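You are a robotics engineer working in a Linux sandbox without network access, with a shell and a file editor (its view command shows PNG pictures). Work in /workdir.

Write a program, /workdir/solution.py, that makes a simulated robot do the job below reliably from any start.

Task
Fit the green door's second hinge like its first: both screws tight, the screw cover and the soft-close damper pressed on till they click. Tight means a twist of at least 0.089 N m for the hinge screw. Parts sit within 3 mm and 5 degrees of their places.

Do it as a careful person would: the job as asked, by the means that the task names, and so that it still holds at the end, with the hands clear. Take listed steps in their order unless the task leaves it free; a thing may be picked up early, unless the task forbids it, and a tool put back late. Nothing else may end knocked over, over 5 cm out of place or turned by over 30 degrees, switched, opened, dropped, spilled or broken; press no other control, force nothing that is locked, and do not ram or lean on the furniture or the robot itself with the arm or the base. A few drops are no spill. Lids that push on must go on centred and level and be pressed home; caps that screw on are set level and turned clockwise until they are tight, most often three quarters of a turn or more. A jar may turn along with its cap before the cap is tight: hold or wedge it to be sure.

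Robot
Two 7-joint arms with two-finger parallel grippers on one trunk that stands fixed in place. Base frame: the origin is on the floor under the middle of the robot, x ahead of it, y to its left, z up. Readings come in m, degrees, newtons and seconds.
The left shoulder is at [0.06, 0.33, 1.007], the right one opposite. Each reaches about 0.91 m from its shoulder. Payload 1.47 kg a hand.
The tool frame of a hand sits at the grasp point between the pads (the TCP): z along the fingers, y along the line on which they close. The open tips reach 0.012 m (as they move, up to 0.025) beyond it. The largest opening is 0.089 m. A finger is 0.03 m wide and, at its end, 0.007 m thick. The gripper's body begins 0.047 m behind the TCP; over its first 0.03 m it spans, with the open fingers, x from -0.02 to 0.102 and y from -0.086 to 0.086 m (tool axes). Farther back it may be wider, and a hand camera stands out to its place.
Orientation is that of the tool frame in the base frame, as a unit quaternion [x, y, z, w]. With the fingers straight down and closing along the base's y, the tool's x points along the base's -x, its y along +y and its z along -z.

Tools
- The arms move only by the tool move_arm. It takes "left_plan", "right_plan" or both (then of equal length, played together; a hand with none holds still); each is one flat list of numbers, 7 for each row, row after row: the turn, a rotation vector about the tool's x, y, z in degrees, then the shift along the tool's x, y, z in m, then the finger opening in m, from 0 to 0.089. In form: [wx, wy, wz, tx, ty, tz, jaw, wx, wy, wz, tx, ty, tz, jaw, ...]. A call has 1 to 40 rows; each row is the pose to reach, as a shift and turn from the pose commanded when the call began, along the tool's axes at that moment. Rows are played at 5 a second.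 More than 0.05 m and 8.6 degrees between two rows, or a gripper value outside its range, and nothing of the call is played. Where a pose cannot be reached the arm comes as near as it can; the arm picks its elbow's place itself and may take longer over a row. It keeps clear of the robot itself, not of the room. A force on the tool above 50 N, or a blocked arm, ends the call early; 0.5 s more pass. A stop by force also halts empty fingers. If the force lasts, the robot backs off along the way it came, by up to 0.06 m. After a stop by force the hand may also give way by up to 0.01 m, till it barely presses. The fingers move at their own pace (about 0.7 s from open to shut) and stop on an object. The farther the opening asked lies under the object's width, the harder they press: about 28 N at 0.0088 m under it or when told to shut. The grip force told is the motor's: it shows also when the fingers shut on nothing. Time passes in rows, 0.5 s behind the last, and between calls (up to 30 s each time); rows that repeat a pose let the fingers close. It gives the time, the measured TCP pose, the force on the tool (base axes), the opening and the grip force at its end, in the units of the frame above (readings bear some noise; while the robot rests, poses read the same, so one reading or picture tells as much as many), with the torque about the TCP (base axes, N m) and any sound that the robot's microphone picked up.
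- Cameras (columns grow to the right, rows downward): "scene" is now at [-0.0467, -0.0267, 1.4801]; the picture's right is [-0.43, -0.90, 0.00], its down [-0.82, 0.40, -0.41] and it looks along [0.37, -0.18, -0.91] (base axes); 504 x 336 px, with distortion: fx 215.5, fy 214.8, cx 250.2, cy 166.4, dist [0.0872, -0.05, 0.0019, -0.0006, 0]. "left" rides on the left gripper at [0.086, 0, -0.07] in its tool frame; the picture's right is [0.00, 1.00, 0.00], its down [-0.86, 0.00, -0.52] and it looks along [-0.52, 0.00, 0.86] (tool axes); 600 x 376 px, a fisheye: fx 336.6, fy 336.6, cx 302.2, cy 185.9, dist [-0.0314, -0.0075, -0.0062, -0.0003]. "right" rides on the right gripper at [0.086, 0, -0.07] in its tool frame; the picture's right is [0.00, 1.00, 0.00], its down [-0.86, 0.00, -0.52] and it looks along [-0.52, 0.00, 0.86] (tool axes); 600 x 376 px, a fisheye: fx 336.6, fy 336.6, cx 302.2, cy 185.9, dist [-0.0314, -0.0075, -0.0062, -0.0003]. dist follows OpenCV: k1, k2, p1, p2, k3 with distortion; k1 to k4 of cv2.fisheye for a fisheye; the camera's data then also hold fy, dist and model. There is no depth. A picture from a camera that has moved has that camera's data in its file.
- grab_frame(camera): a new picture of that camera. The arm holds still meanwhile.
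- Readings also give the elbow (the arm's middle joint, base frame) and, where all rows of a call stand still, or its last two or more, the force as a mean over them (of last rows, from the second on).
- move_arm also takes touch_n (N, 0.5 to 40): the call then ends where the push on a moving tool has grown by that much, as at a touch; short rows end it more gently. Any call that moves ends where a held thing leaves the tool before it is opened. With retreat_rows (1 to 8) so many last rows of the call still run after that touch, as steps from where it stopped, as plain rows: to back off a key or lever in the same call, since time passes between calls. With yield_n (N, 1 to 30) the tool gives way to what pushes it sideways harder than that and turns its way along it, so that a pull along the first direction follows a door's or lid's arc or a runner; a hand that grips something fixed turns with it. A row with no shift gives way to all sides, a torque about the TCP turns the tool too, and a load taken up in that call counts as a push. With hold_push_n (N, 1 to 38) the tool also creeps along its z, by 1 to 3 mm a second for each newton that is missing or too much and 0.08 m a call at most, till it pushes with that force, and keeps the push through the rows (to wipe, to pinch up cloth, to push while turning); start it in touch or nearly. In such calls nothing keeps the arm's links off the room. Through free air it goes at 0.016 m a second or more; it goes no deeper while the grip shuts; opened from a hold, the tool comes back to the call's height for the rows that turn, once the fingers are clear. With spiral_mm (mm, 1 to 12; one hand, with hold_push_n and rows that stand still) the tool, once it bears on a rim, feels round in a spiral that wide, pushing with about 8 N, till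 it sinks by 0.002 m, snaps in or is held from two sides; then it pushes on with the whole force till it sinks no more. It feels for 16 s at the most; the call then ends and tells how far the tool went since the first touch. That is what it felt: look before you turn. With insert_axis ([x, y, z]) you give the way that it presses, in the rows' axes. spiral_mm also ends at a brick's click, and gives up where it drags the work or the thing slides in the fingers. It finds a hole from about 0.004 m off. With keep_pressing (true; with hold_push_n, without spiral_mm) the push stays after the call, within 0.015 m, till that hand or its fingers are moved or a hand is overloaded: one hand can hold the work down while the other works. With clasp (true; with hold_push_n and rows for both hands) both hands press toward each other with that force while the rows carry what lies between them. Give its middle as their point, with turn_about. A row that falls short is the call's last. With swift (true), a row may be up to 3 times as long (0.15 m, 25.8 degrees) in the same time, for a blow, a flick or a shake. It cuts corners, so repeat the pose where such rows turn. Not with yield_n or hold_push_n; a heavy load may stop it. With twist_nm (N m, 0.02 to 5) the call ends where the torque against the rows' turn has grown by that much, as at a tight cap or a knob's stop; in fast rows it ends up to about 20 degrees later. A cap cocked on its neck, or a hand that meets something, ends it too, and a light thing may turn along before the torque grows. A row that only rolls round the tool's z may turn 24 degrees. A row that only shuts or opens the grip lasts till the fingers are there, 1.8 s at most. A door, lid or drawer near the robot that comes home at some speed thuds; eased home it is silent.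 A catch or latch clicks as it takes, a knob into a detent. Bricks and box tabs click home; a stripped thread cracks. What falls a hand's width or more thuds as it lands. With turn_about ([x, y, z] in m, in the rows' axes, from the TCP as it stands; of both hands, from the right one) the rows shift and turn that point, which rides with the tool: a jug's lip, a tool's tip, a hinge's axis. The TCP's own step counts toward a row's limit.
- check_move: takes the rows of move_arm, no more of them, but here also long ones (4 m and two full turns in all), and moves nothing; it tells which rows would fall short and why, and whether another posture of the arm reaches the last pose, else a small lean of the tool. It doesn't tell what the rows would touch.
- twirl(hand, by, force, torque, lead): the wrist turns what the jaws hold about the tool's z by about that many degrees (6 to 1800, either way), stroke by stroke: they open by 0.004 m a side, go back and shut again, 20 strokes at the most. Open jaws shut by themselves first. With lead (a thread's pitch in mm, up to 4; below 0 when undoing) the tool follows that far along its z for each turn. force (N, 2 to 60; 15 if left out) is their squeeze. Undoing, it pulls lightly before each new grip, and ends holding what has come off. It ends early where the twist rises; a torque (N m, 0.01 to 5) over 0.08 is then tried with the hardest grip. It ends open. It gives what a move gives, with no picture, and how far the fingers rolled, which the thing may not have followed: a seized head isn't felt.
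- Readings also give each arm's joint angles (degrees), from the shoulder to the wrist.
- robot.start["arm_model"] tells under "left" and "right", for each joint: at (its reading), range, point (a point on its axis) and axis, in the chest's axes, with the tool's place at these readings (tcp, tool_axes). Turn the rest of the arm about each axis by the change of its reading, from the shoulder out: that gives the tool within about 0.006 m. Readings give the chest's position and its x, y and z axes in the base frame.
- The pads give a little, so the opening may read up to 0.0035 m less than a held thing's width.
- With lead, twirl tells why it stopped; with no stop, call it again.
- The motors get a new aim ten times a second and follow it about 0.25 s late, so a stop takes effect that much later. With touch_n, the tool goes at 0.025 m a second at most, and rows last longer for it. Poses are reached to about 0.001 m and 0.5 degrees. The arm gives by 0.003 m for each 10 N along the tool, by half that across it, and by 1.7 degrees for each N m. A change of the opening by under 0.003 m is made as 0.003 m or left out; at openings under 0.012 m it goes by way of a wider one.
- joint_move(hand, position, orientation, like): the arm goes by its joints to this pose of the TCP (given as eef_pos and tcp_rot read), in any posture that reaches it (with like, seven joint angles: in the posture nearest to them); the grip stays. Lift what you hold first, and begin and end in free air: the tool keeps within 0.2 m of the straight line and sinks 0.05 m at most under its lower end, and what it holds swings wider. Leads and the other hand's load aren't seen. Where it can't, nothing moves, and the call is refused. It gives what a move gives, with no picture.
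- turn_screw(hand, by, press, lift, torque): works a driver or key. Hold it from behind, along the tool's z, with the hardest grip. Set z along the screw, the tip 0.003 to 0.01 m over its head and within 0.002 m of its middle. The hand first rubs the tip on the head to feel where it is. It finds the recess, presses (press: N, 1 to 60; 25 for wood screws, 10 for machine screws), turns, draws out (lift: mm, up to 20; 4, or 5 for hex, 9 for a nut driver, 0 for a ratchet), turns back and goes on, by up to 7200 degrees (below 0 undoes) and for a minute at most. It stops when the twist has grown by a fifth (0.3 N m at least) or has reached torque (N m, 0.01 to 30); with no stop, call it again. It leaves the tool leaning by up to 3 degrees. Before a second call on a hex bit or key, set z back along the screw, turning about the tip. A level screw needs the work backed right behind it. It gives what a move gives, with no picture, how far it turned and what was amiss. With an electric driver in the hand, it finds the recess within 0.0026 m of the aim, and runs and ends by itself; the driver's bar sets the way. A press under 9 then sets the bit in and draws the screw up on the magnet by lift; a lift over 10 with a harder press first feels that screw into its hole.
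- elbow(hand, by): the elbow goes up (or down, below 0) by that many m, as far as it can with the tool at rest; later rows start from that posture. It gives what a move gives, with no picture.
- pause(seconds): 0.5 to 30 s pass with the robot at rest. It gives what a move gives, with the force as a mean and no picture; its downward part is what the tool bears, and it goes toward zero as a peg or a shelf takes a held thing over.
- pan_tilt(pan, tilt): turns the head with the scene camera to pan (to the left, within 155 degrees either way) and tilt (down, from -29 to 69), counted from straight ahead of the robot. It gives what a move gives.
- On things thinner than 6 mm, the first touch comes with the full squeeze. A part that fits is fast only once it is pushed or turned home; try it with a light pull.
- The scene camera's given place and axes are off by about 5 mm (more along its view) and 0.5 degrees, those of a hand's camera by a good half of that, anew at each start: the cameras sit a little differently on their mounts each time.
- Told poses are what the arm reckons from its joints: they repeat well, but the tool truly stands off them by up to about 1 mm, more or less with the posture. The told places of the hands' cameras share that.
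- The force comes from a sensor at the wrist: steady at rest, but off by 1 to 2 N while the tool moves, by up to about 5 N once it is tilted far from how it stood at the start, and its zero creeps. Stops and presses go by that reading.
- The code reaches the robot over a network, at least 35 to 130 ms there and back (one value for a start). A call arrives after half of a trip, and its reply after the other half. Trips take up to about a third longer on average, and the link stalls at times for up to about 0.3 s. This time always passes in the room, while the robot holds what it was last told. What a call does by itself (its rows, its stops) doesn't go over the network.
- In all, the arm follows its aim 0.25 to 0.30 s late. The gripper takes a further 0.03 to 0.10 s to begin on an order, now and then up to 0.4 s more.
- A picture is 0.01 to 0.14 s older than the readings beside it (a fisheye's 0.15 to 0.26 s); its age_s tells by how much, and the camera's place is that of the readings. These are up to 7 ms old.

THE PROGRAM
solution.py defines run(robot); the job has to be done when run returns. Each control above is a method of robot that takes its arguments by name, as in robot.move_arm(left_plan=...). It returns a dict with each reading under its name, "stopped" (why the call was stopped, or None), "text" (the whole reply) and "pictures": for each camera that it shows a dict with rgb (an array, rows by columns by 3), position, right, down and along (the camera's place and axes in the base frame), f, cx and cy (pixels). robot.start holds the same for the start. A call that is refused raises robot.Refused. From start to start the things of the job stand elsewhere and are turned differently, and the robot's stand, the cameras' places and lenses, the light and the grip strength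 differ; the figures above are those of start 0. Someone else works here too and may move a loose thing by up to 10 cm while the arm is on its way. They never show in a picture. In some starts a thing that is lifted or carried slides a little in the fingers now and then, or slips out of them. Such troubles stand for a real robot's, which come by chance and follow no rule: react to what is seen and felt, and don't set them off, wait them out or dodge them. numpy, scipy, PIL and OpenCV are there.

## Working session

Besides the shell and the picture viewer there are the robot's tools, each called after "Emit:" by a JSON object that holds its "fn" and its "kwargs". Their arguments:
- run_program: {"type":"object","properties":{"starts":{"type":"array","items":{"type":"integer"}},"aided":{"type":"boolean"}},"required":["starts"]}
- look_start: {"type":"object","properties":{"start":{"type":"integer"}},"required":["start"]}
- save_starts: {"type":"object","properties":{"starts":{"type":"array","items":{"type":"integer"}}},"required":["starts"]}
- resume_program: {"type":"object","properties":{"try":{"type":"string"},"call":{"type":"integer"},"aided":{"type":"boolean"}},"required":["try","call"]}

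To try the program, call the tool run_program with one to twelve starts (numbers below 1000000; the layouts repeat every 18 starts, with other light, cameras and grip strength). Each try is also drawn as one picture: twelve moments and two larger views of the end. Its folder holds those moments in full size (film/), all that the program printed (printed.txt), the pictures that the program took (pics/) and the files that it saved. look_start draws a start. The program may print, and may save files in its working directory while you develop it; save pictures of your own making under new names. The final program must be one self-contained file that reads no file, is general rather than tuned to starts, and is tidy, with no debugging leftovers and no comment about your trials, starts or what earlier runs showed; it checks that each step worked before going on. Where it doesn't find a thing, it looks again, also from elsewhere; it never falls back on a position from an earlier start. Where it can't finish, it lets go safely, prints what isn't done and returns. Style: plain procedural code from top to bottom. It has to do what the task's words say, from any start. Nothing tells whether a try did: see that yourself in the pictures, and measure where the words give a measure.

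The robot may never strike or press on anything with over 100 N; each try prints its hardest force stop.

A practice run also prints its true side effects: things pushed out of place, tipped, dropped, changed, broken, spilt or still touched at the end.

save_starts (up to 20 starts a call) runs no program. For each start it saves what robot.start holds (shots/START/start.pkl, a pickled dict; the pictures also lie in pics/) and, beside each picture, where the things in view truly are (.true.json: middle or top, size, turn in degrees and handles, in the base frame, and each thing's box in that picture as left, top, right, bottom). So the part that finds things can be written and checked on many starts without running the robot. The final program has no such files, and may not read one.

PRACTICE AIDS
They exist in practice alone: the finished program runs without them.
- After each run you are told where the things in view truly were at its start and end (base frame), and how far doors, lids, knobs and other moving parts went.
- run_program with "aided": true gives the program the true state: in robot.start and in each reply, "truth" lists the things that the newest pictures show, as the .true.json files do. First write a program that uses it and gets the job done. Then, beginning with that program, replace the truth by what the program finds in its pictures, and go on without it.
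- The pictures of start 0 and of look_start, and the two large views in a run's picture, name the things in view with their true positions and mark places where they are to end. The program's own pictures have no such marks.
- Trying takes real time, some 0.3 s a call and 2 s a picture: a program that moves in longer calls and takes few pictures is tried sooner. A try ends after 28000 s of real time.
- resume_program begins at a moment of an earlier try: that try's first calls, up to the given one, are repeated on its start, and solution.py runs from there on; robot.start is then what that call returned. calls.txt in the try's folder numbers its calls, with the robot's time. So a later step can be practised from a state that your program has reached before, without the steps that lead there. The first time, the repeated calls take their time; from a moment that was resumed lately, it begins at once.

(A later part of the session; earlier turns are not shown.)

View /workdir/view/a.png

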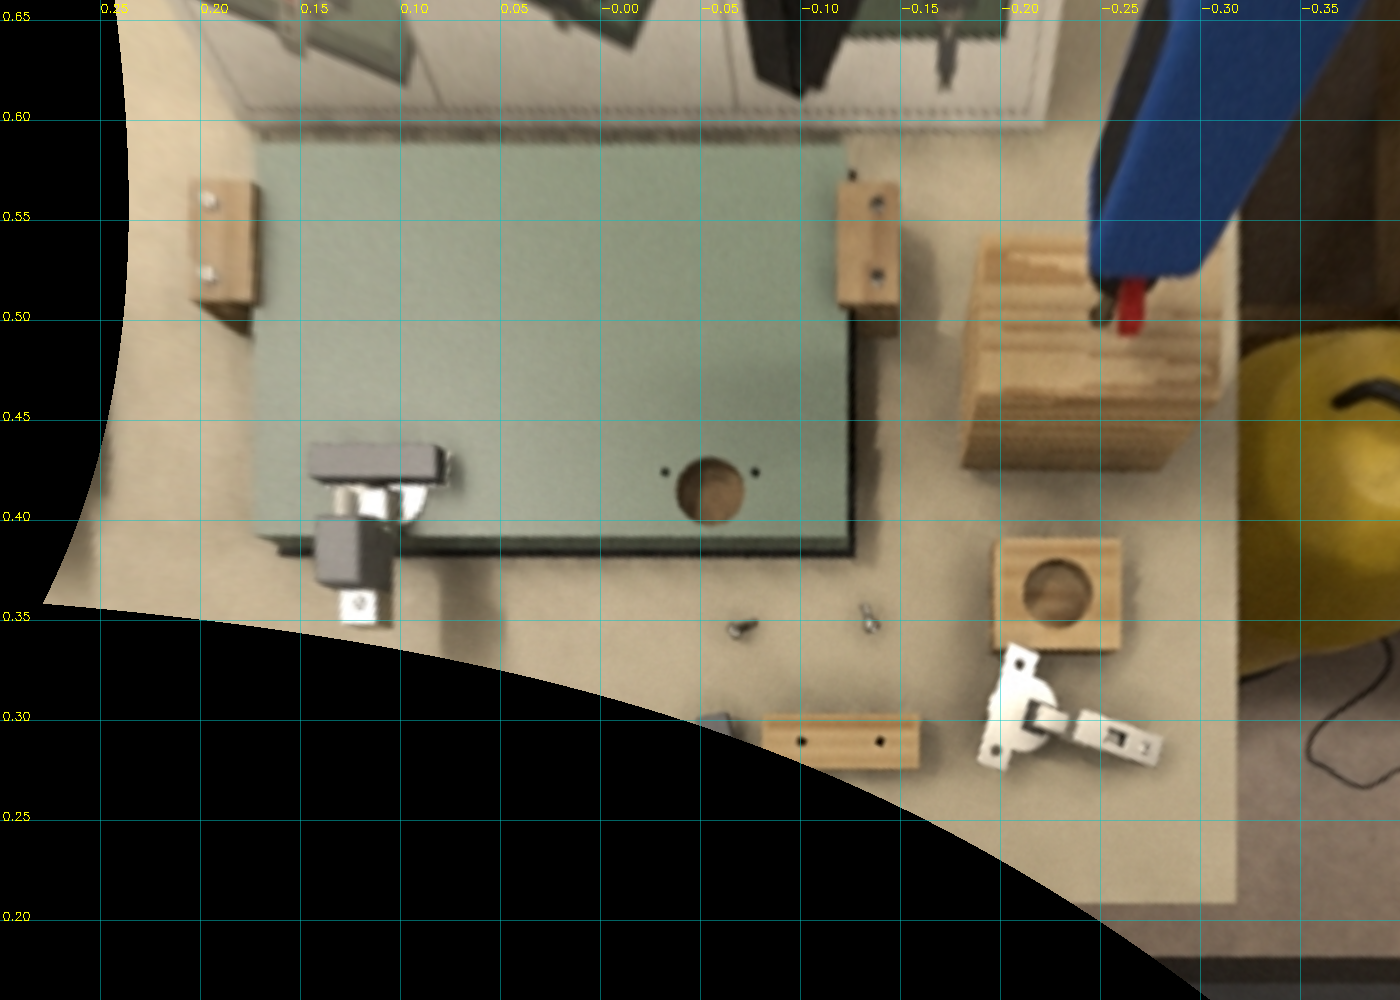

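```bash
cd /workdir && ls && wc -l src/*.py dev/*.py
```

```text
__pycache__
dev
pics
runs
shots
solution.py
src
start0
view
   13 src/00_head.py
  128 src/10_geom.py
  114 src/20_fit.py
   32 src/25_models.py
  105 src/40_motion.py
   14 dev/ba1.py
   19 dev/ba2.py
   42 dev/base.py
    6 dev/c.py
   16 dev/crop.py
   15 dev/d1.py
   29 dev/d2.py
   26 dev/d3.py
   24 dev/ex1.py
   14 dev/ex2.py
   17 dev/ex3.py
   20 dev/ex4.py
   72 dev/geo.py
   24 dev/kin.py
   61 dev/lib.py
   14 dev/lm.py
   40 dev/log.py
   10 dev/m1.py
   15 dev/m2.py
   21 dev/m3.py
   16 dev/m4.py
   13 dev/mont.py
   13 dev/t.py
    3 dev/v.py
  936 total
```

```bash
cd /workdir && cat src/00_head.py src/10_geom.py src/20_fit.py
```

```text
"""Fits the door's second cup hinge: hinge into its bore, two screws, screw cover, soft-close damper."""
import cv2
import numpy as np
from numpy.linalg import inv
from scipy import ndimage
from scipy.spatial.transform import Rotation

MM = 0.001
FLIP = np.diag([1.0, -1.0, -1.0, 1.0])
OPEN = 0.089
SHOULDER = {"left": np.array([0.06, 0.33, 1.007]), "right": np.array([0.06, -0.33, 1.007])}
STATE = {}

# ---------------------------------------------------------------- geometry

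def frame(position=(0, 0, 0), rotation=np.eye(3)):
    pose = np.eye(4)
    pose[:3, :3], pose[:3, 3] = rotation, position
    return pose


def shift(x=0.0, y=0.0, z=0.0):
    return frame((x, y, z))


def turn(axis, degrees):
    return frame(rotation=Rotation.from_euler(axis, degrees, degrees=True).as_matrix())


def nudge(six):
    """The pose made of a shift (m) and a rotation vector (rad)."""
    return frame(six[:3], Rotation.from_rotvec(six[3:]).as_matrix())


def apply(pose, points):
    return np.asarray(points, float) @ pose[:3, :3].T + pose[:3, 3]


def unit(v):
    return v / (np.linalg.norm(v, axis=-1, keepdims=True) + 1e-12)


def wrap(degrees):
    return (degrees + 180.0) % 360.0 - 180.0


def heading(vector):
    return float(np.degrees(np.arctan2(vector[1], vector[0])))


def angle_of(pose):
    return float(np.degrees(Rotation.from_matrix(pose[:3, :3]).magnitude()))


def tilt_of(pose):
    return float(np.degrees(np.arccos(np.clip(abs(pose[2, 2]), 0, 1))))


def upright(position, facing):
    """A tool pose with the fingers straight down and the camera's side toward the heading `facing`."""
    return shift(*position) @ turn("z", facing) @ FLIP


def tip_reach(jaw):
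    """How far the finger tips stand beyond the TCP at this opening."""
    return float(np.interp(jaw, [0.0, 0.02, 0.04, 0.06, 0.075, 0.089], [0.0251, 0.0253, 0.0241, 0.0209, 0.0171, 0.012]))


def lens_pose(view):
    return view["tool"] @ STATE["mount"][view["hand"]]


def to_pixels(view, local):
    """Pixels of points given in the camera's own axes."""
    across = np.hypot(local[..., 0], local[..., 1]) + 1e-9
    angle = np.minimum(np.arctan2(across, local[..., 2]), 1.25)
    k, a2 = view["dist"], angle * angle
    scale = angle * (1 + a2 * (k[0] + a2 * (k[1] + a2 * (k[2] + a2 * k[3])))) / across
    return np.stack([view["cx"] + view["f"] * scale * local[..., 0], view["cy"] + view["fy"] * scale * local[..., 1]], -1)


def project(view, points):
    return to_pixels(view, apply(inv(lens_pose(view)), points))


def sight_lines(view, pixels):
    pixels = np.asarray(pixels, float)
    a, b = (pixels[..., 0] - view["cx"]) / view["f"], (pixels[..., 1] - view["cy"]) / view["fy"]
    bent, k = np.hypot(a, b) + 1e-9, view["dist"]
    angle = bent
    for _ in range(10):
        a2 = angle * angle
        angle = bent / (1 + a2 * (k[0] + a2 * (k[1] + a2 * (k[2] + a2 * k[3]))))
    local = np.stack([np.sin(angle) * a / bent, np.sin(angle) * b / bent, np.cos(angle)], -1)
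    return local @ lens_pose(view)[:3, :3].T


def on_level(view, pixels, height):
    """Where the sight lines of these pixels meet a level plane."""
    eye, lines = lens_pose(view)[:3, 3], sight_lines(view, pixels)
    return eye + lines * ((height - eye[2]) / lines[..., 2])[..., None]


def sample(image, pixels):
    flat = np.ascontiguousarray(pixels.reshape(-1, 2), np.float32)
    padded = np.concatenate([flat, np.zeros((-len(flat) % 512, 2), np.float32)]).reshape(-1, 512, 2)
    values = cv2.remap(image, padded, None, cv2.INTER_LINEAR, borderMode=cv2.BORDER_REPLICATE)
    return values.reshape((-1,) + image.shape[2:])[:len(flat)].reshape(pixels.shape[:-1] + image.shape[2:])


def inside_picture(view, pixels, margin=3):
    rows, columns = view["rgb"].shape[:2]
    u, v = pixels[..., 0], pixels[..., 1]
    return (u > margin) & (u < columns - 1 - margin) & (v > margin) & (v < rows - 1 - margin)


def hidden_by(boxes, points, eye):
    """Which of the points lie behind one of the boxes (low corner, high corner), seen from the eye."""
    hidden = np.zeros(len(points), bool)
    step = 1.0 / np.where(np.abs(eye - points) < 1e-9, 1e-9, eye - points)
    for low, high in boxes:
        a, b = (low - points) * step, (high - points) * step
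        enter, leave = np.minimum(a, b).max(1), np.maximum(a, b).min(1)
        hidden |= (enter < leave) & (leave > 0) & (enter < 1)
    return hidden


def finger_boxes(jaw, grown=0.0):
    """The fingers and their links as boxes in the tool frame."""
    tip, inner, boxes = tip_reach(jaw), jaw / 2, []
    for half, near, far, back, front in ((0.016, 0.0, 0.007, -0.047, 0.0), (0.012, 0.0, 0.0125, -0.047, -0.012),
                                         (0.019, 0.003, 0.022, -0.056, -0.031), (0.019, 0.0, 0.045, -0.09, -0.048)):
        for side in (1, -1):
            ys = sorted((side * (inner + near), side * (inner + far)))
            boxes.append([np.array([-half, ys[0], tip + back]) - grown, np.array([half, ys[1], tip + front]) + grown])
    return np.array(boxes)


def behind_fingers(view, points, grown=0.0008):
    return hidden_by(finger_boxes(view["jaw"], grown), apply(inv(view["tool"]), points), STATE["mount"][view["hand"]][:3, 3])

# ---------------------------------------------------------------- edge models and their fit to pictures

def line(start, end, weight=1.0, spacing=1.5):
    """Samples along a straight edge given in mm: rows of point, direction and weight."""
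    start, end = np.array(start, float), np.array(end, float)
    count = max(2, int(round(np.linalg.norm(end - start) / spacing)))
    points = start + (end - start) * ((np.arange(count) + 0.5) / count)[:, None]
    return np.c_[points * MM, np.tile(unit(end - start), (count, 1)), np.full(count, weight)]


def arc(centre, radius, first=0, last=360, weight=1.0, axis=2, spacing=1.5):
    count = max(10, int(round(np.radians(last - first) * radius / spacing)))
    a = np.radians(first + (last - first) * (np.arange(count) + 0.5) / count)
    ring = np.roll(np.c_[np.cos(a), np.sin(a), 0 * a], axis + 1, axis=1)
    along = np.roll(np.c_[-np.sin(a), np.cos(a), 0 * a], axis + 1, axis=1)
    return np.c_[(np.array(centre, float) + radius * ring) * MM, along, np.full(count, weight)]


def rectangle(x0, x1, y0, y1, z, weight=1.0, trim=0.8):
    return np.vstack([line((x0 + trim, y, z), (x1 - trim, y, z), weight) for y in (y0, y1)]
                     + [line((x, y0 + trim, z), (x, y1 - trim, z), weight) for x in (x0, x1)])


def box_edges(x0, x1, y0, y1, z0, z1, weight=1.0, lower=0.5):
    posts = [line((x, y, z0 + 0.8), (x, y, z1 - 0.8), weight * lower) for x in (x0, x1) for y in (y0, y1)]
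    return np.vstack([rectangle(x0, x1, y0, y1, z1, weight), rectangle(x0, x1, y0, y1, z0, weight * lower)] + posts)


def model(edges, solids=(), rods=()):
    """Edges, the boxes that can hide them (x0, x1, y0, y1, z0, z1) and round rods (start, end, radius), all in mm."""
    boxes = np.array(solids, float).reshape(-1, 3, 2).transpose(0, 2, 1) * MM
    return {"edges": np.vstack(edges), "boxes": boxes, "rods": rods}


def visible_edges(shape, pose, view):
    """The edge samples of a model that this view shows, with the outlines of its rods."""
    eye = apply(inv(pose), lens_pose(view)[:3, 3])
    parts = [shape["edges"]]
    for start, end, radius in shape["rods"]:
        start, end = np.array(start, float), np.array(end, float)
        aside = unit(np.cross(end - start, eye / MM - (start + end) / 2)) * radius
        parts += [line(start + side * aside, end + side * aside, spacing=1.0) for side in (1, -1)]
    edges = np.vstack(parts)
    shrunk = shape["boxes"] + np.array([0.0003, -0.0003])[:, None]
    points = apply(pose, edges[:, :3])
    shown = ~hidden_by(shrunk, edges[:, :3], eye) & inside_picture(view, project(view, points))
    shown &= np.abs((unit(eye - edges[:, :3]) * edges[:, 3:6]).sum(1)) < 0.94
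    if not shape.get("is_hand"):
        shown &= ~behind_fingers(view, points)
    return edges[shown]


def edge_normals(view, in_lens, edges):
    pixels = to_pixels(view, apply(in_lens, edges[:, :3]))
    along = unit(to_pixels(view, apply(in_lens, edges[:, :3] + 0.0005 * edges[:, 3:6])) - pixels)
    return pixels, along, np.c_[-along[:, 1], along[:, 0]]


def nearest_edges(view, pixels, along, normals, reach):
    """For each sample: how far across (px) the best picture edge lies, and how clear it is (0 to 1)."""
    steps = np.arange(-reach - 1.5, reach + 1.51, 0.5)
    spots = pixels[:, None] + steps[None, :, None] * normals[:, None]
    profile = sum(sample(view["tone"], spots + s * along[:, None]) for s in (-1.2, 0.0, 1.2)) / 3
    slope = np.linalg.norm(profile[:, 2:] - profile[:, :-2], axis=2)
    middle, steps = slope[:, 1:-1], steps[2:-2]
    level = np.linalg.norm(profile[:, 2:-2], axis=2) + 25.0
    clear = 1 - np.exp(-np.maximum(middle - view["noise"], 0) / level / 0.05)
    peaks = (middle >= slope[:, :-2]) & (middle > slope[:, 2:])
    best = (peaks * (clear + 0.1 * middle / level) * np.exp(-0.5 * (steps / (0.8 * reach)) ** 2)).argmax(1)
    row = np.arange(len(best))
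    before, top, after = slope[row, best], slope[row, best + 1], slope[row, best + 2]
    fine = np.clip(0.25 * (before - after) / np.minimum(before - 2 * top + after, -1e-6), -0.25, 0.25)
    return steps[best] + fine, (clear * peaks)[row, best]


def fit_pose(shape, views, pose, freedom, reaches=(6, 4, 3, 2, 1.5, 1.5)):
    """Pulls a model onto the pictures' edges. `freedom` is how far each of its six motions may plausibly go
    (mm and degrees, model axes). Returns the pose and the share of its edges that the pictures confirm."""
    spread = np.maximum(np.array(freedom, float), 1e-4) * np.repeat([MM, np.pi / 180], 3)
    first, share = pose, 0.0
    for reach in reaches:
        slopes, gaps, clears, weights = [], [], [], []
        for view in views:
            edges = visible_edges(shape, pose, view)
            if len(edges) < 4:
                continue
            in_lens = inv(lens_pose(view)) @ pose
            pixels, along, normals = edge_normals(view, in_lens, edges)
            gap, clear = nearest_edges(view, pixels, along, normals, reach)
            moved = [to_pixels(view, apply(in_lens @ step, edges[:, :3])) - pixels for step in SMALL_STEPS]
            slopes.append(np.stack([(m * normals).sum(1) for m in moved], 1) / 1e-5)
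            gaps.append(gap), clears.append(clear), weights.append(edges[:, 6])
        if not slopes:
            return pose, 0.0
        slopes, gaps, clears, weights = (np.concatenate(x) for x in (slopes, gaps, clears, weights))
        gone = inv(first) @ pose
        gone = np.r_[gone[:3, 3], Rotation.from_matrix(gone[:3, :3]).as_rotvec()]
        step = np.zeros(6)
        for _ in range(5):
            trust = 0.5 * weights * clears / (1 + ((gaps - slopes @ step) / (0.35 * reach)) ** 2) ** 1.5
            step = np.linalg.solve(slopes.T @ (slopes * trust[:, None]) + np.diag(spread ** -2),
                                   slopes.T @ (trust * gaps) - gone * spread ** -2)
        pose = pose @ nudge(step)
        share = float((weights * clears * np.exp(-0.5 * ((gaps - slopes @ step) / 0.7) ** 2)).sum() / weights.sum())
    return pose, share


def make_view(picture, hand, tool, jaw):
    view = {key: picture[key] for key in ("rgb", "f", "fy", "cx", "cy", "dist")}
    tone = cv2.GaussianBlur(picture["rgb"].astype(np.float32), (0, 0), 0.6)
    grain = np.linalg.norm(tone[:, 1:] - tone[:, :-1], axis=2)
    view.update(hand=hand, tool=tool, jaw=jaw, tone=tone, noise=1.2 * float(np.median(grain)))
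    return view
```

```bash
cd /workdir && cat src/25_models.py src/40_motion.py dev/build.sh dev/log.py dev/lib.py
```

```text
# ---------------------------------------------------------------- the parts (mm)

SMALL_STEPS = [nudge(1e-5 * np.eye(6)[k]) for k in range(6)]
NOMINAL_MOUNT = shift(0.086, 0.0, -0.07) @ turn("y", -31.15) @ turn("z", 90)

# Hinge: origin in the middle of the cup, level with the flange's underside; x toward the screws, the arm at -x.
HINGE = model(
    [box_edges(-71.4, -20.3, -8, 8, 8.6, 20.95), rectangle(-49.6, -37.55, -3.5, 3.5, 20.95), arc((-61.56, 0, 20.95), 3, weight=0.3),
     arc((0, 0, 2), 18.9, 90, 270), line((-4.5, -4.2, 10.85), (-4.5, 4.2, 10.85), 0.5), line((-0.4, -8.4, 2), (-0.4, 8.4, 2), 0.5)]
    + [edge for s in (1, -1) for edge in (
        line((17.9, s * 5, 2), (17.9, s * 30, 2)), line((2.2, s * 31, 2), (17.1, s * 31, 2)), line((1.4, s * 19.5, 2), (1.4, s * 30.2, 2)),
        arc((9.5, s * 22.5, 2), 2.9), line((-19.8, s * 5.2, 10.85), (-5.5, s * 5.2, 10.85), 0.5), line((-14, s * 8.4, 2), (-0.9, s * 8.4, 2), 0.5))],
    [(-71.4, -20.3, -8, 8, 8.6, 20.95), (-26, -4.5, -5.2, 5.2, 3.5, 10.85), (1.4, 17.9, -31, 31, 0, 2)])

# Damper: origin under the middle of its body, level with the skirts' lower ends; x along the plunger.
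DAMPER = model(
    [box_edges(-15.16, 15.16, -10.58, 10.58, 9.9, 21.33), arc((28.14, 0, 15.6), 4.5, axis=0, weight=0.5)]
    + [line((-13.5, s * 10.63, 0), (13.5, s * 10.63, 0), 0.5) for s in (1, -1)]
    + [line((a * 14.26, s * w, 0.8), (a * 14.26, s * w, 8.4), 0.5) for s in (1, -1) for a in (1, -1) for w in (10.63, 8.45)],
    [(-15.16, 15.16, -10.58, 10.58, 9.9, 21.33), (-14.26, 14.26, 8.45, 10.63, 0, 11), (-14.26, 14.26, -10.63, -8.45, 0, 11),
     (14, 28.14, -3.4, 3.4, 12.2, 19)], [((16.2, 0, 15.6), (27.1, 0, 15.6), 4.5)])

# Cover: origin in the middle of its underside, long side along y.
COVER = model([box_edges(-8.1, 8.1, -30.7, 30.7, 0, 9.9)], [(-8.1, 8.1, -30.7, 30.7, 0, 9.9)])

# Screw: origin under the head, x toward the point.
SCREW = model(
    [arc((0, 0, 0), 4.5, axis=0, weight=0.7, spacing=1), arc((-4, 0, 0), 3.6, axis=0, weight=0.5, spacing=1),
     arc((12, 0, 0), 2.07, axis=0, weight=0.5, spacing=1)],
    [(-4, 0, -3.4, 3.4, -3.4, 3.4), (0, 12, -1.7, 1.7, -1.7, 1.7)], [((0.5, 0, 0), (11.7, 0, 0), 2.3), ((-3, 0, 0), (0, 0, 0), 4.5)])

# ---------------------------------------------------------------- moving the arms

def note(reply):
    STATE["reading"] = reply
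    return reply


def tool_pose(hand):
    reading = STATE["reading"]
    return frame(reading[hand + "_eef_pos"], Rotation.from_quat(reading[hand + "_tcp_rot"]).as_matrix())


def opening(hand):
    return float(STATE["reading"][hand + "_gripper_width"])


def facing_of(pose):
    """The heading that the camera's side has once the tool's lean is taken out."""
    lean = Rotation.align_vectors([[0, 0, -1.0]], [pose[:3, 2]])[0]
    return heading(lean.apply(pose[:3, 0]))


def twist_of(hand, pose):
    """About what the last joint has to give for this pose: 0 with the camera facing away from the shoulder."""
    wrist = apply(pose, [0, 0, -0.22])
    return wrap(heading(wrist - SHOULDER[hand]) - facing_of(pose))


def swing(hand, start, end):
    """The turn about the vertical from one pose to the other that keeps the last joint off its end stops."""
    bearings = [heading(apply(pose, [0, 0, -0.22]) - SHOULDER[hand]) for pose in (start, end)]
    return wrap(bearings[1] - bearings[0]) - (twist_of(hand, end) - twist_of(hand, start))


def between(hand, start, end, stride=0.04, degrees=8.0):
    """Evenly spaced poses from start (left out) to end."""
    spin = swing(hand, start, end)
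    if abs(wrap(spin)) < 30 and np.linalg.norm(end[:3, 3] - start[:3, 3]) < 0.05 and abs(spin) > 320:
        spin = wrap(spin)
    lean = Rotation.from_matrix((inv(turn("z", spin) @ start) @ end)[:3, :3]).as_rotvec()
    way = end[:3, 3] - start[:3, 3]
    count = int(np.ceil(max(1, np.linalg.norm(way) / stride, (abs(spin) + np.degrees(np.linalg.norm(lean))) / degrees)))
    return [frame(start[:3, 3] + t * way, (turn("z", t * spin) @ start @ nudge(np.r_[0, 0, 0, t * lean]))[:3, :3])
            for t in np.arange(1, count + 1) / count]


def rows_for(hand, poses, jaw):
    start, rows = inv(tool_pose(hand)), []
    for pose in poses:
        step = start @ pose
        rows += [*Rotation.from_matrix(step[:3, :3]).as_rotvec(degrees=True), *step[:3, 3], jaw]
    return [float(value) for value in rows]


def play(robot, hand, poses, jaw=None, **options):
    """Sends the hand through these poses. Returns the last reply."""
    if jaw is not None:
        STATE["jaw"][hand] = float(np.clip(jaw, 0.0, OPEN))
    for first in range(0, len(poses), 38):
        plan = {hand + "_plan": rows_for(hand, poses[first:first + 38], STATE["jaw"][hand])}
        if note(robot.move_arm(**plan, **options))["stopped"]:
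            break
    return STATE["reading"]


def miss(hand, goal):
    error = inv(goal) @ tool_pose(hand)
    return np.linalg.norm(error[:3, 3]), angle_of(error)


def move(robot, hand, *stops, jaw=None, stride=0.04, rest=1, **options):
    """Moves in straight legs through the stops. Tells whether the hand got there."""
    poses = [tool_pose(hand)]
    for stop in stops:
        poses += between(hand, poses[-1], stop, stride)
    reply = play(robot, hand, poses[1:] + poses[-1:] * rest, jaw, **options)
    distance, angle = miss(hand, stops[-1])
    return not reply["stopped"] and distance < 0.004 and angle < 2.0


def settle(robot, hand, goal, within=0.00025):
    """Takes out what is left of the position error after a move in free air."""
    for _ in range(4):
        distance, angle = miss(hand, goal)
        if distance < within and angle < 0.3:
            break
        move(robot, hand, goal)


def set_jaw(robot, hand, jaw):
    play(robot, hand, [tool_pose(hand)] * 2, jaw)
    return opening(hand)


def look(robot, hand):
    return make_view(robot.grab_frame(camera=hand)["pictures"][hand], hand, tool_pose(hand), opening(hand))


def take_posture(robot, hand, pose):
    """Goes by the joints, high above the bench, into the plain elbow-up posture."""
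    sign = 1 if hand == "right" else -1
    like = [sign * heading(pose[:3, 3] - SHOULDER[hand]), -20, 0, 120, 0, 75, sign * twist_of(hand, pose)]
    note(robot.joint_move(hand=hand, position=pose[:3, 3].tolist(), like=[float(v) for v in like],
                          orientation=Rotation.from_matrix(pose[:3, :3]).as_quat().tolist()))

#!/bin/bash
cd /workdir; cat src/*.py "$@" > solution.py; python3 -m py_compile solution.py

# ---- dev logging
import pickle, time
LOG=[]
np.set_printoptions(precision=4,suppress=True,linewidth=200)
def show(p): return np.r_[p[:3,3]*1000,Rotation.from_matrix(p[:3,:3]).as_euler('ZYX',degrees=True)].round(2)
class Logged:
    def __init__(s,robot,verbose=1): s.r=robot; s.start=robot.start; s.Refused=robot.Refused; s.n=0; s.verbose=verbose; s.truth=robot.start.get('truth'); s.tag=''
    def __getattr__(s,name):
        f=getattr(s.r,name)
        def g(**k):
            s.n+=1; r=f(**k)
            if r.get('truth'): s.truth=r['truth']
            if name=='grab_frame':
                h=k['camera']
                LOG.append(dict(pic=r['pictures'][h],hand=h,tool=tool_pose(h) if h!='scene' else None,jaw=opening(h) if h!='scene' else 0,truth=r.get('truth'),call=s.n,tag=s.tag,
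                   tools={x:tool_pose(x) for x in SHOULDER},jaws={x:opening(x) for x in SHOULDER},mount=STATE['mount'].get(h)))
                if s.verbose: print('#%d pic %d %s %s'%(s.n,len(LOG)-1,h,s.tag))
            elif s.verbose:
                hs=[h for h in SHOULDER if h+'_plan' in k or k.get('hand')==h] or ['right']
                o={a:b for a,b in k.items() if not a.endswith('_plan') and a not in('orientation','like','position')}
                if name=='check_move': print('#%d check'%s.n,r['text']); return r
                for h in hs:
                    p=frame(r[h+'_eef_pos'],Rotation.from_quat(r[h+'_tcp_rot']).as_matrix())
                    print('#%d t%.0f %s %s %s p%s f%.0f tilt%.1f F%s T%s jaw%.1f g%.0f %s'%(s.n,r['t'],name,h[0],o or '',(p[:3,3]*1000).round(1),facing_of(p),tilt_of(p),np.round(r[h+'_force'],1),np.round(r[h+'_wrist_torque'],2),r[h+'_gripper_width']*1000,r[h+'_grip_force'],(r['stopped'] or '')[:70]))
                extra={a:b for a,b in r.items() if not a.startswith(('left_','right_','chest','head')) and a not in('t','text','pictures','truth','stopped') and 'joints allow' not in a and not a.startswith('stopped')}
                if extra: print('    ',extra)
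                if name in('turn_screw','twirl') or s.verbose>1: print('    ',[l for l in r['text'].split('\n') if not l.startswith(('left_','right_','chest','head','t:','right j','left j'))])
            return r
        return g
def dump(): pickle.dump(LOG,open('log.pkl','wb'))
def T(robot,name):
    return [t for t in robot.truth if t['name']==name]
def begin(robot,verbose=1):
    robot=Logged(robot,verbose); note(robot.start); STATE.update(jaw={h:(OPEN if opening(h)>.085 else 0.0 if robot.start[h+'_grip_force']>5 else opening(h)) for h in SHOULDER},mount={'left':NOMINAL_MOUNT,'right':NOMINAL_MOUNT}); return robot
PARKS={'left':upright((.25,.52,1.1),45),'right':upright((.25,-.52,1.1),-45)}
def park_both(robot):
    for h in('left','right'):
        p=tool_pose(h); p[2,3]=1.11; move(robot,h,p); take_posture(robot,h,PARKS[h])
def true_hinge(t): return shift(*t['centre'])@turn('z',t['yaw'])@turn('x',t['tilt'])@shift(0,.0267,-.0045)@turn('z',90)
import glob,pickle,sys
exec(''.join(open(f).read() for f in sorted(glob.glob('/workdir/src/*.py'))))
from scipy.optimize import least_squares
import geo
from geo import sheet
np.set_printoptions(precision=4,suppress=True,linewidth=200)
STATE['mount']={'left':NOMINAL_MOUNT,'right':NOMINAL_MOUNT}
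def old_mount(x): return frame(geo.MOUNT_P+x[:3],geo.MOUNT_R@Rotation.from_rotvec(x[3:6]).as_matrix())
def old_views(run,x,name):
    L=pickle.load(open(f'/workdir/runs/{run}/log.pkl','rb')); STATE['mount'][name]=old_mount(x)
    return [make_view(l['cam'],name,frame(l['p'],l['R']),l['jaw']) for l in L]
def overlay(shape,pose,view,size=360,pad=12,title='',gamma=.7):
    e=visible_edges(shape,pose,view); uv=project(view,apply(pose,e[:,:3] if len(e)>3 else shape['edges'][:,:3]))
    c=(uv.min(0)+uv.max(0))/2; w=min(600,(uv.max(0)-uv.min(0)).max()+2*pad); k=size/w
    M=np.array([[k,0,size/2-c[0]*k],[0,k,size/2-c[1]*k]]); t=cv2.warpAffine((255*(view['rgb'][:,:,::-1]/255.)**gamma).astype(np.uint8),M,(size,size),flags=cv2.INTER_CUBIC)
    if len(e)>3:
        for u,v in uv@M[:,:2].T+M[:,2]: cv2.circle(t,(int(u*16),int(v*16)),14,(0,0,255),-1,cv2.LINE_AA,4)
    cv2.putText(t,title,(2,12),0,.42,(0,255,255),1); return t
def fit_dims(make,d0,groups,iters=(5,3,2,2,1.5,1.5),sig=1.5,free=(5,5,5,5,5,5)):
    """groups: list of [views,pose]; d0: dict of dims"""
    keys=list(d0); d=np.array([d0[k] for k in keys],float); D0=d.copy(); n=len(d)
    for reach in iters:
        sh=make(**dict(zip(keys,d))); J=[];G=[];W=[]
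        for gi,(views,pose) in enumerate(groups):
            for v in views:
                eye=apply(inv(pose),lens_pose(v)[:3,3])
                def alle(s):
                    parts=[s['edges']]
                    for a,b,r in s['rods']:
                        a,b=np.array(a,float),np.array(b,float); q=unit(np.cross(b-a,eye/MM-(a+b)/2))*r
                        parts+=[line(a+sd*q,b+sd*q,spacing=1.0) for sd in(1,-1)]
                    return np.vstack(parts)
                A=alle(sh); e=visible_edges(sh,pose,v)
                if len(e)<4: continue
                idx=np.array([np.argmin(np.abs(A[:,:6]-r[:6]).sum(1)) for r in e])
                il=inv(lens_pose(v))@pose; px,al,nr=edge_normals(v,il,e); g,c=nearest_edges(v,px,al,nr,reach)
                j=np.zeros((len(e),n+6*len(groups)))
                for k in range(n):
                    for h in(1e-4,-1e-4):
                        dd=d.copy(); dd[k]+=h; B=alle(make(**dict(zip(keys,dd))))
                        if len(B)==len(A): j[:,k]=((to_pixels(v,apply(il,B[idx,:3]))-px)*nr).sum(1)/h; break
                for k in range(6): j[:,n+6*gi+k]=((to_pixels(v,apply(il@SMALL_STEPS[k],e[:,:3]))-px)*nr).sum(1)/1e-5
                J.append(j);G.append(g);W.append(c*e[:,6])
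        J=np.vstack(J);G=np.concatenate(G);W=np.concatenate(W); s=np.zeros(J.shape[1])
        pr=np.r_[np.full(n,sig**-2.),np.tile((np.maximum(free,1e-4)*np.repeat([MM,np.pi/180],3))**-2,len(groups))]
        for _ in range(6):
            t=W/(1+((G-J@s)/(.35*reach))**2)**1.5; s=np.linalg.solve(J.T@(J*t[:,None])+np.diag(pr),J.T@(t*G)-np.r_[(d-D0)*sig**-2,np.zeros(6*len(groups))])
        d+=s[:n]
        for gi,g in enumerate(groups): g[1]=g[1]@nudge(s[n+6*gi:n+6*gi+6])
    print({k:round(float(x),2) for k,x in zip(keys,d)},'med',np.median(np.abs(G-J@s)[W>.3]))
    return make(**dict(zip(keys,d)))
def show(p): return np.r_[p[:3,3]*1000,Rotation.from_matrix(p[:3,:3]).as_euler('ZYX',degrees=True)].round(2)
def survey(s): return load(6 if s<9 else 7,s)
def load(run,start='*'):
    f=glob.glob(f'/workdir/runs/{int(run):03d}_start{start}/log.pkl')[0]
    L=pickle.load(open(f,'rb')); V=[]
    for l in L:
        v=make_view(l['pic'],l['hand'],l['tool'],l['jaw']); v.update({k:l[k] for k in l if k not in('pic',)}); V.append(v)
    return V
def thumb(v,sc=.6,title=''):
    t=cv2.resize(v['rgb'][:,:,::-1],None,fx=sc,fy=sc,interpolation=cv2.INTER_AREA if sc<1 else cv2.INTER_CUBIC); cv2.putText(t,title,(2,12),0,.42,(0,255,255),1); return t
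```

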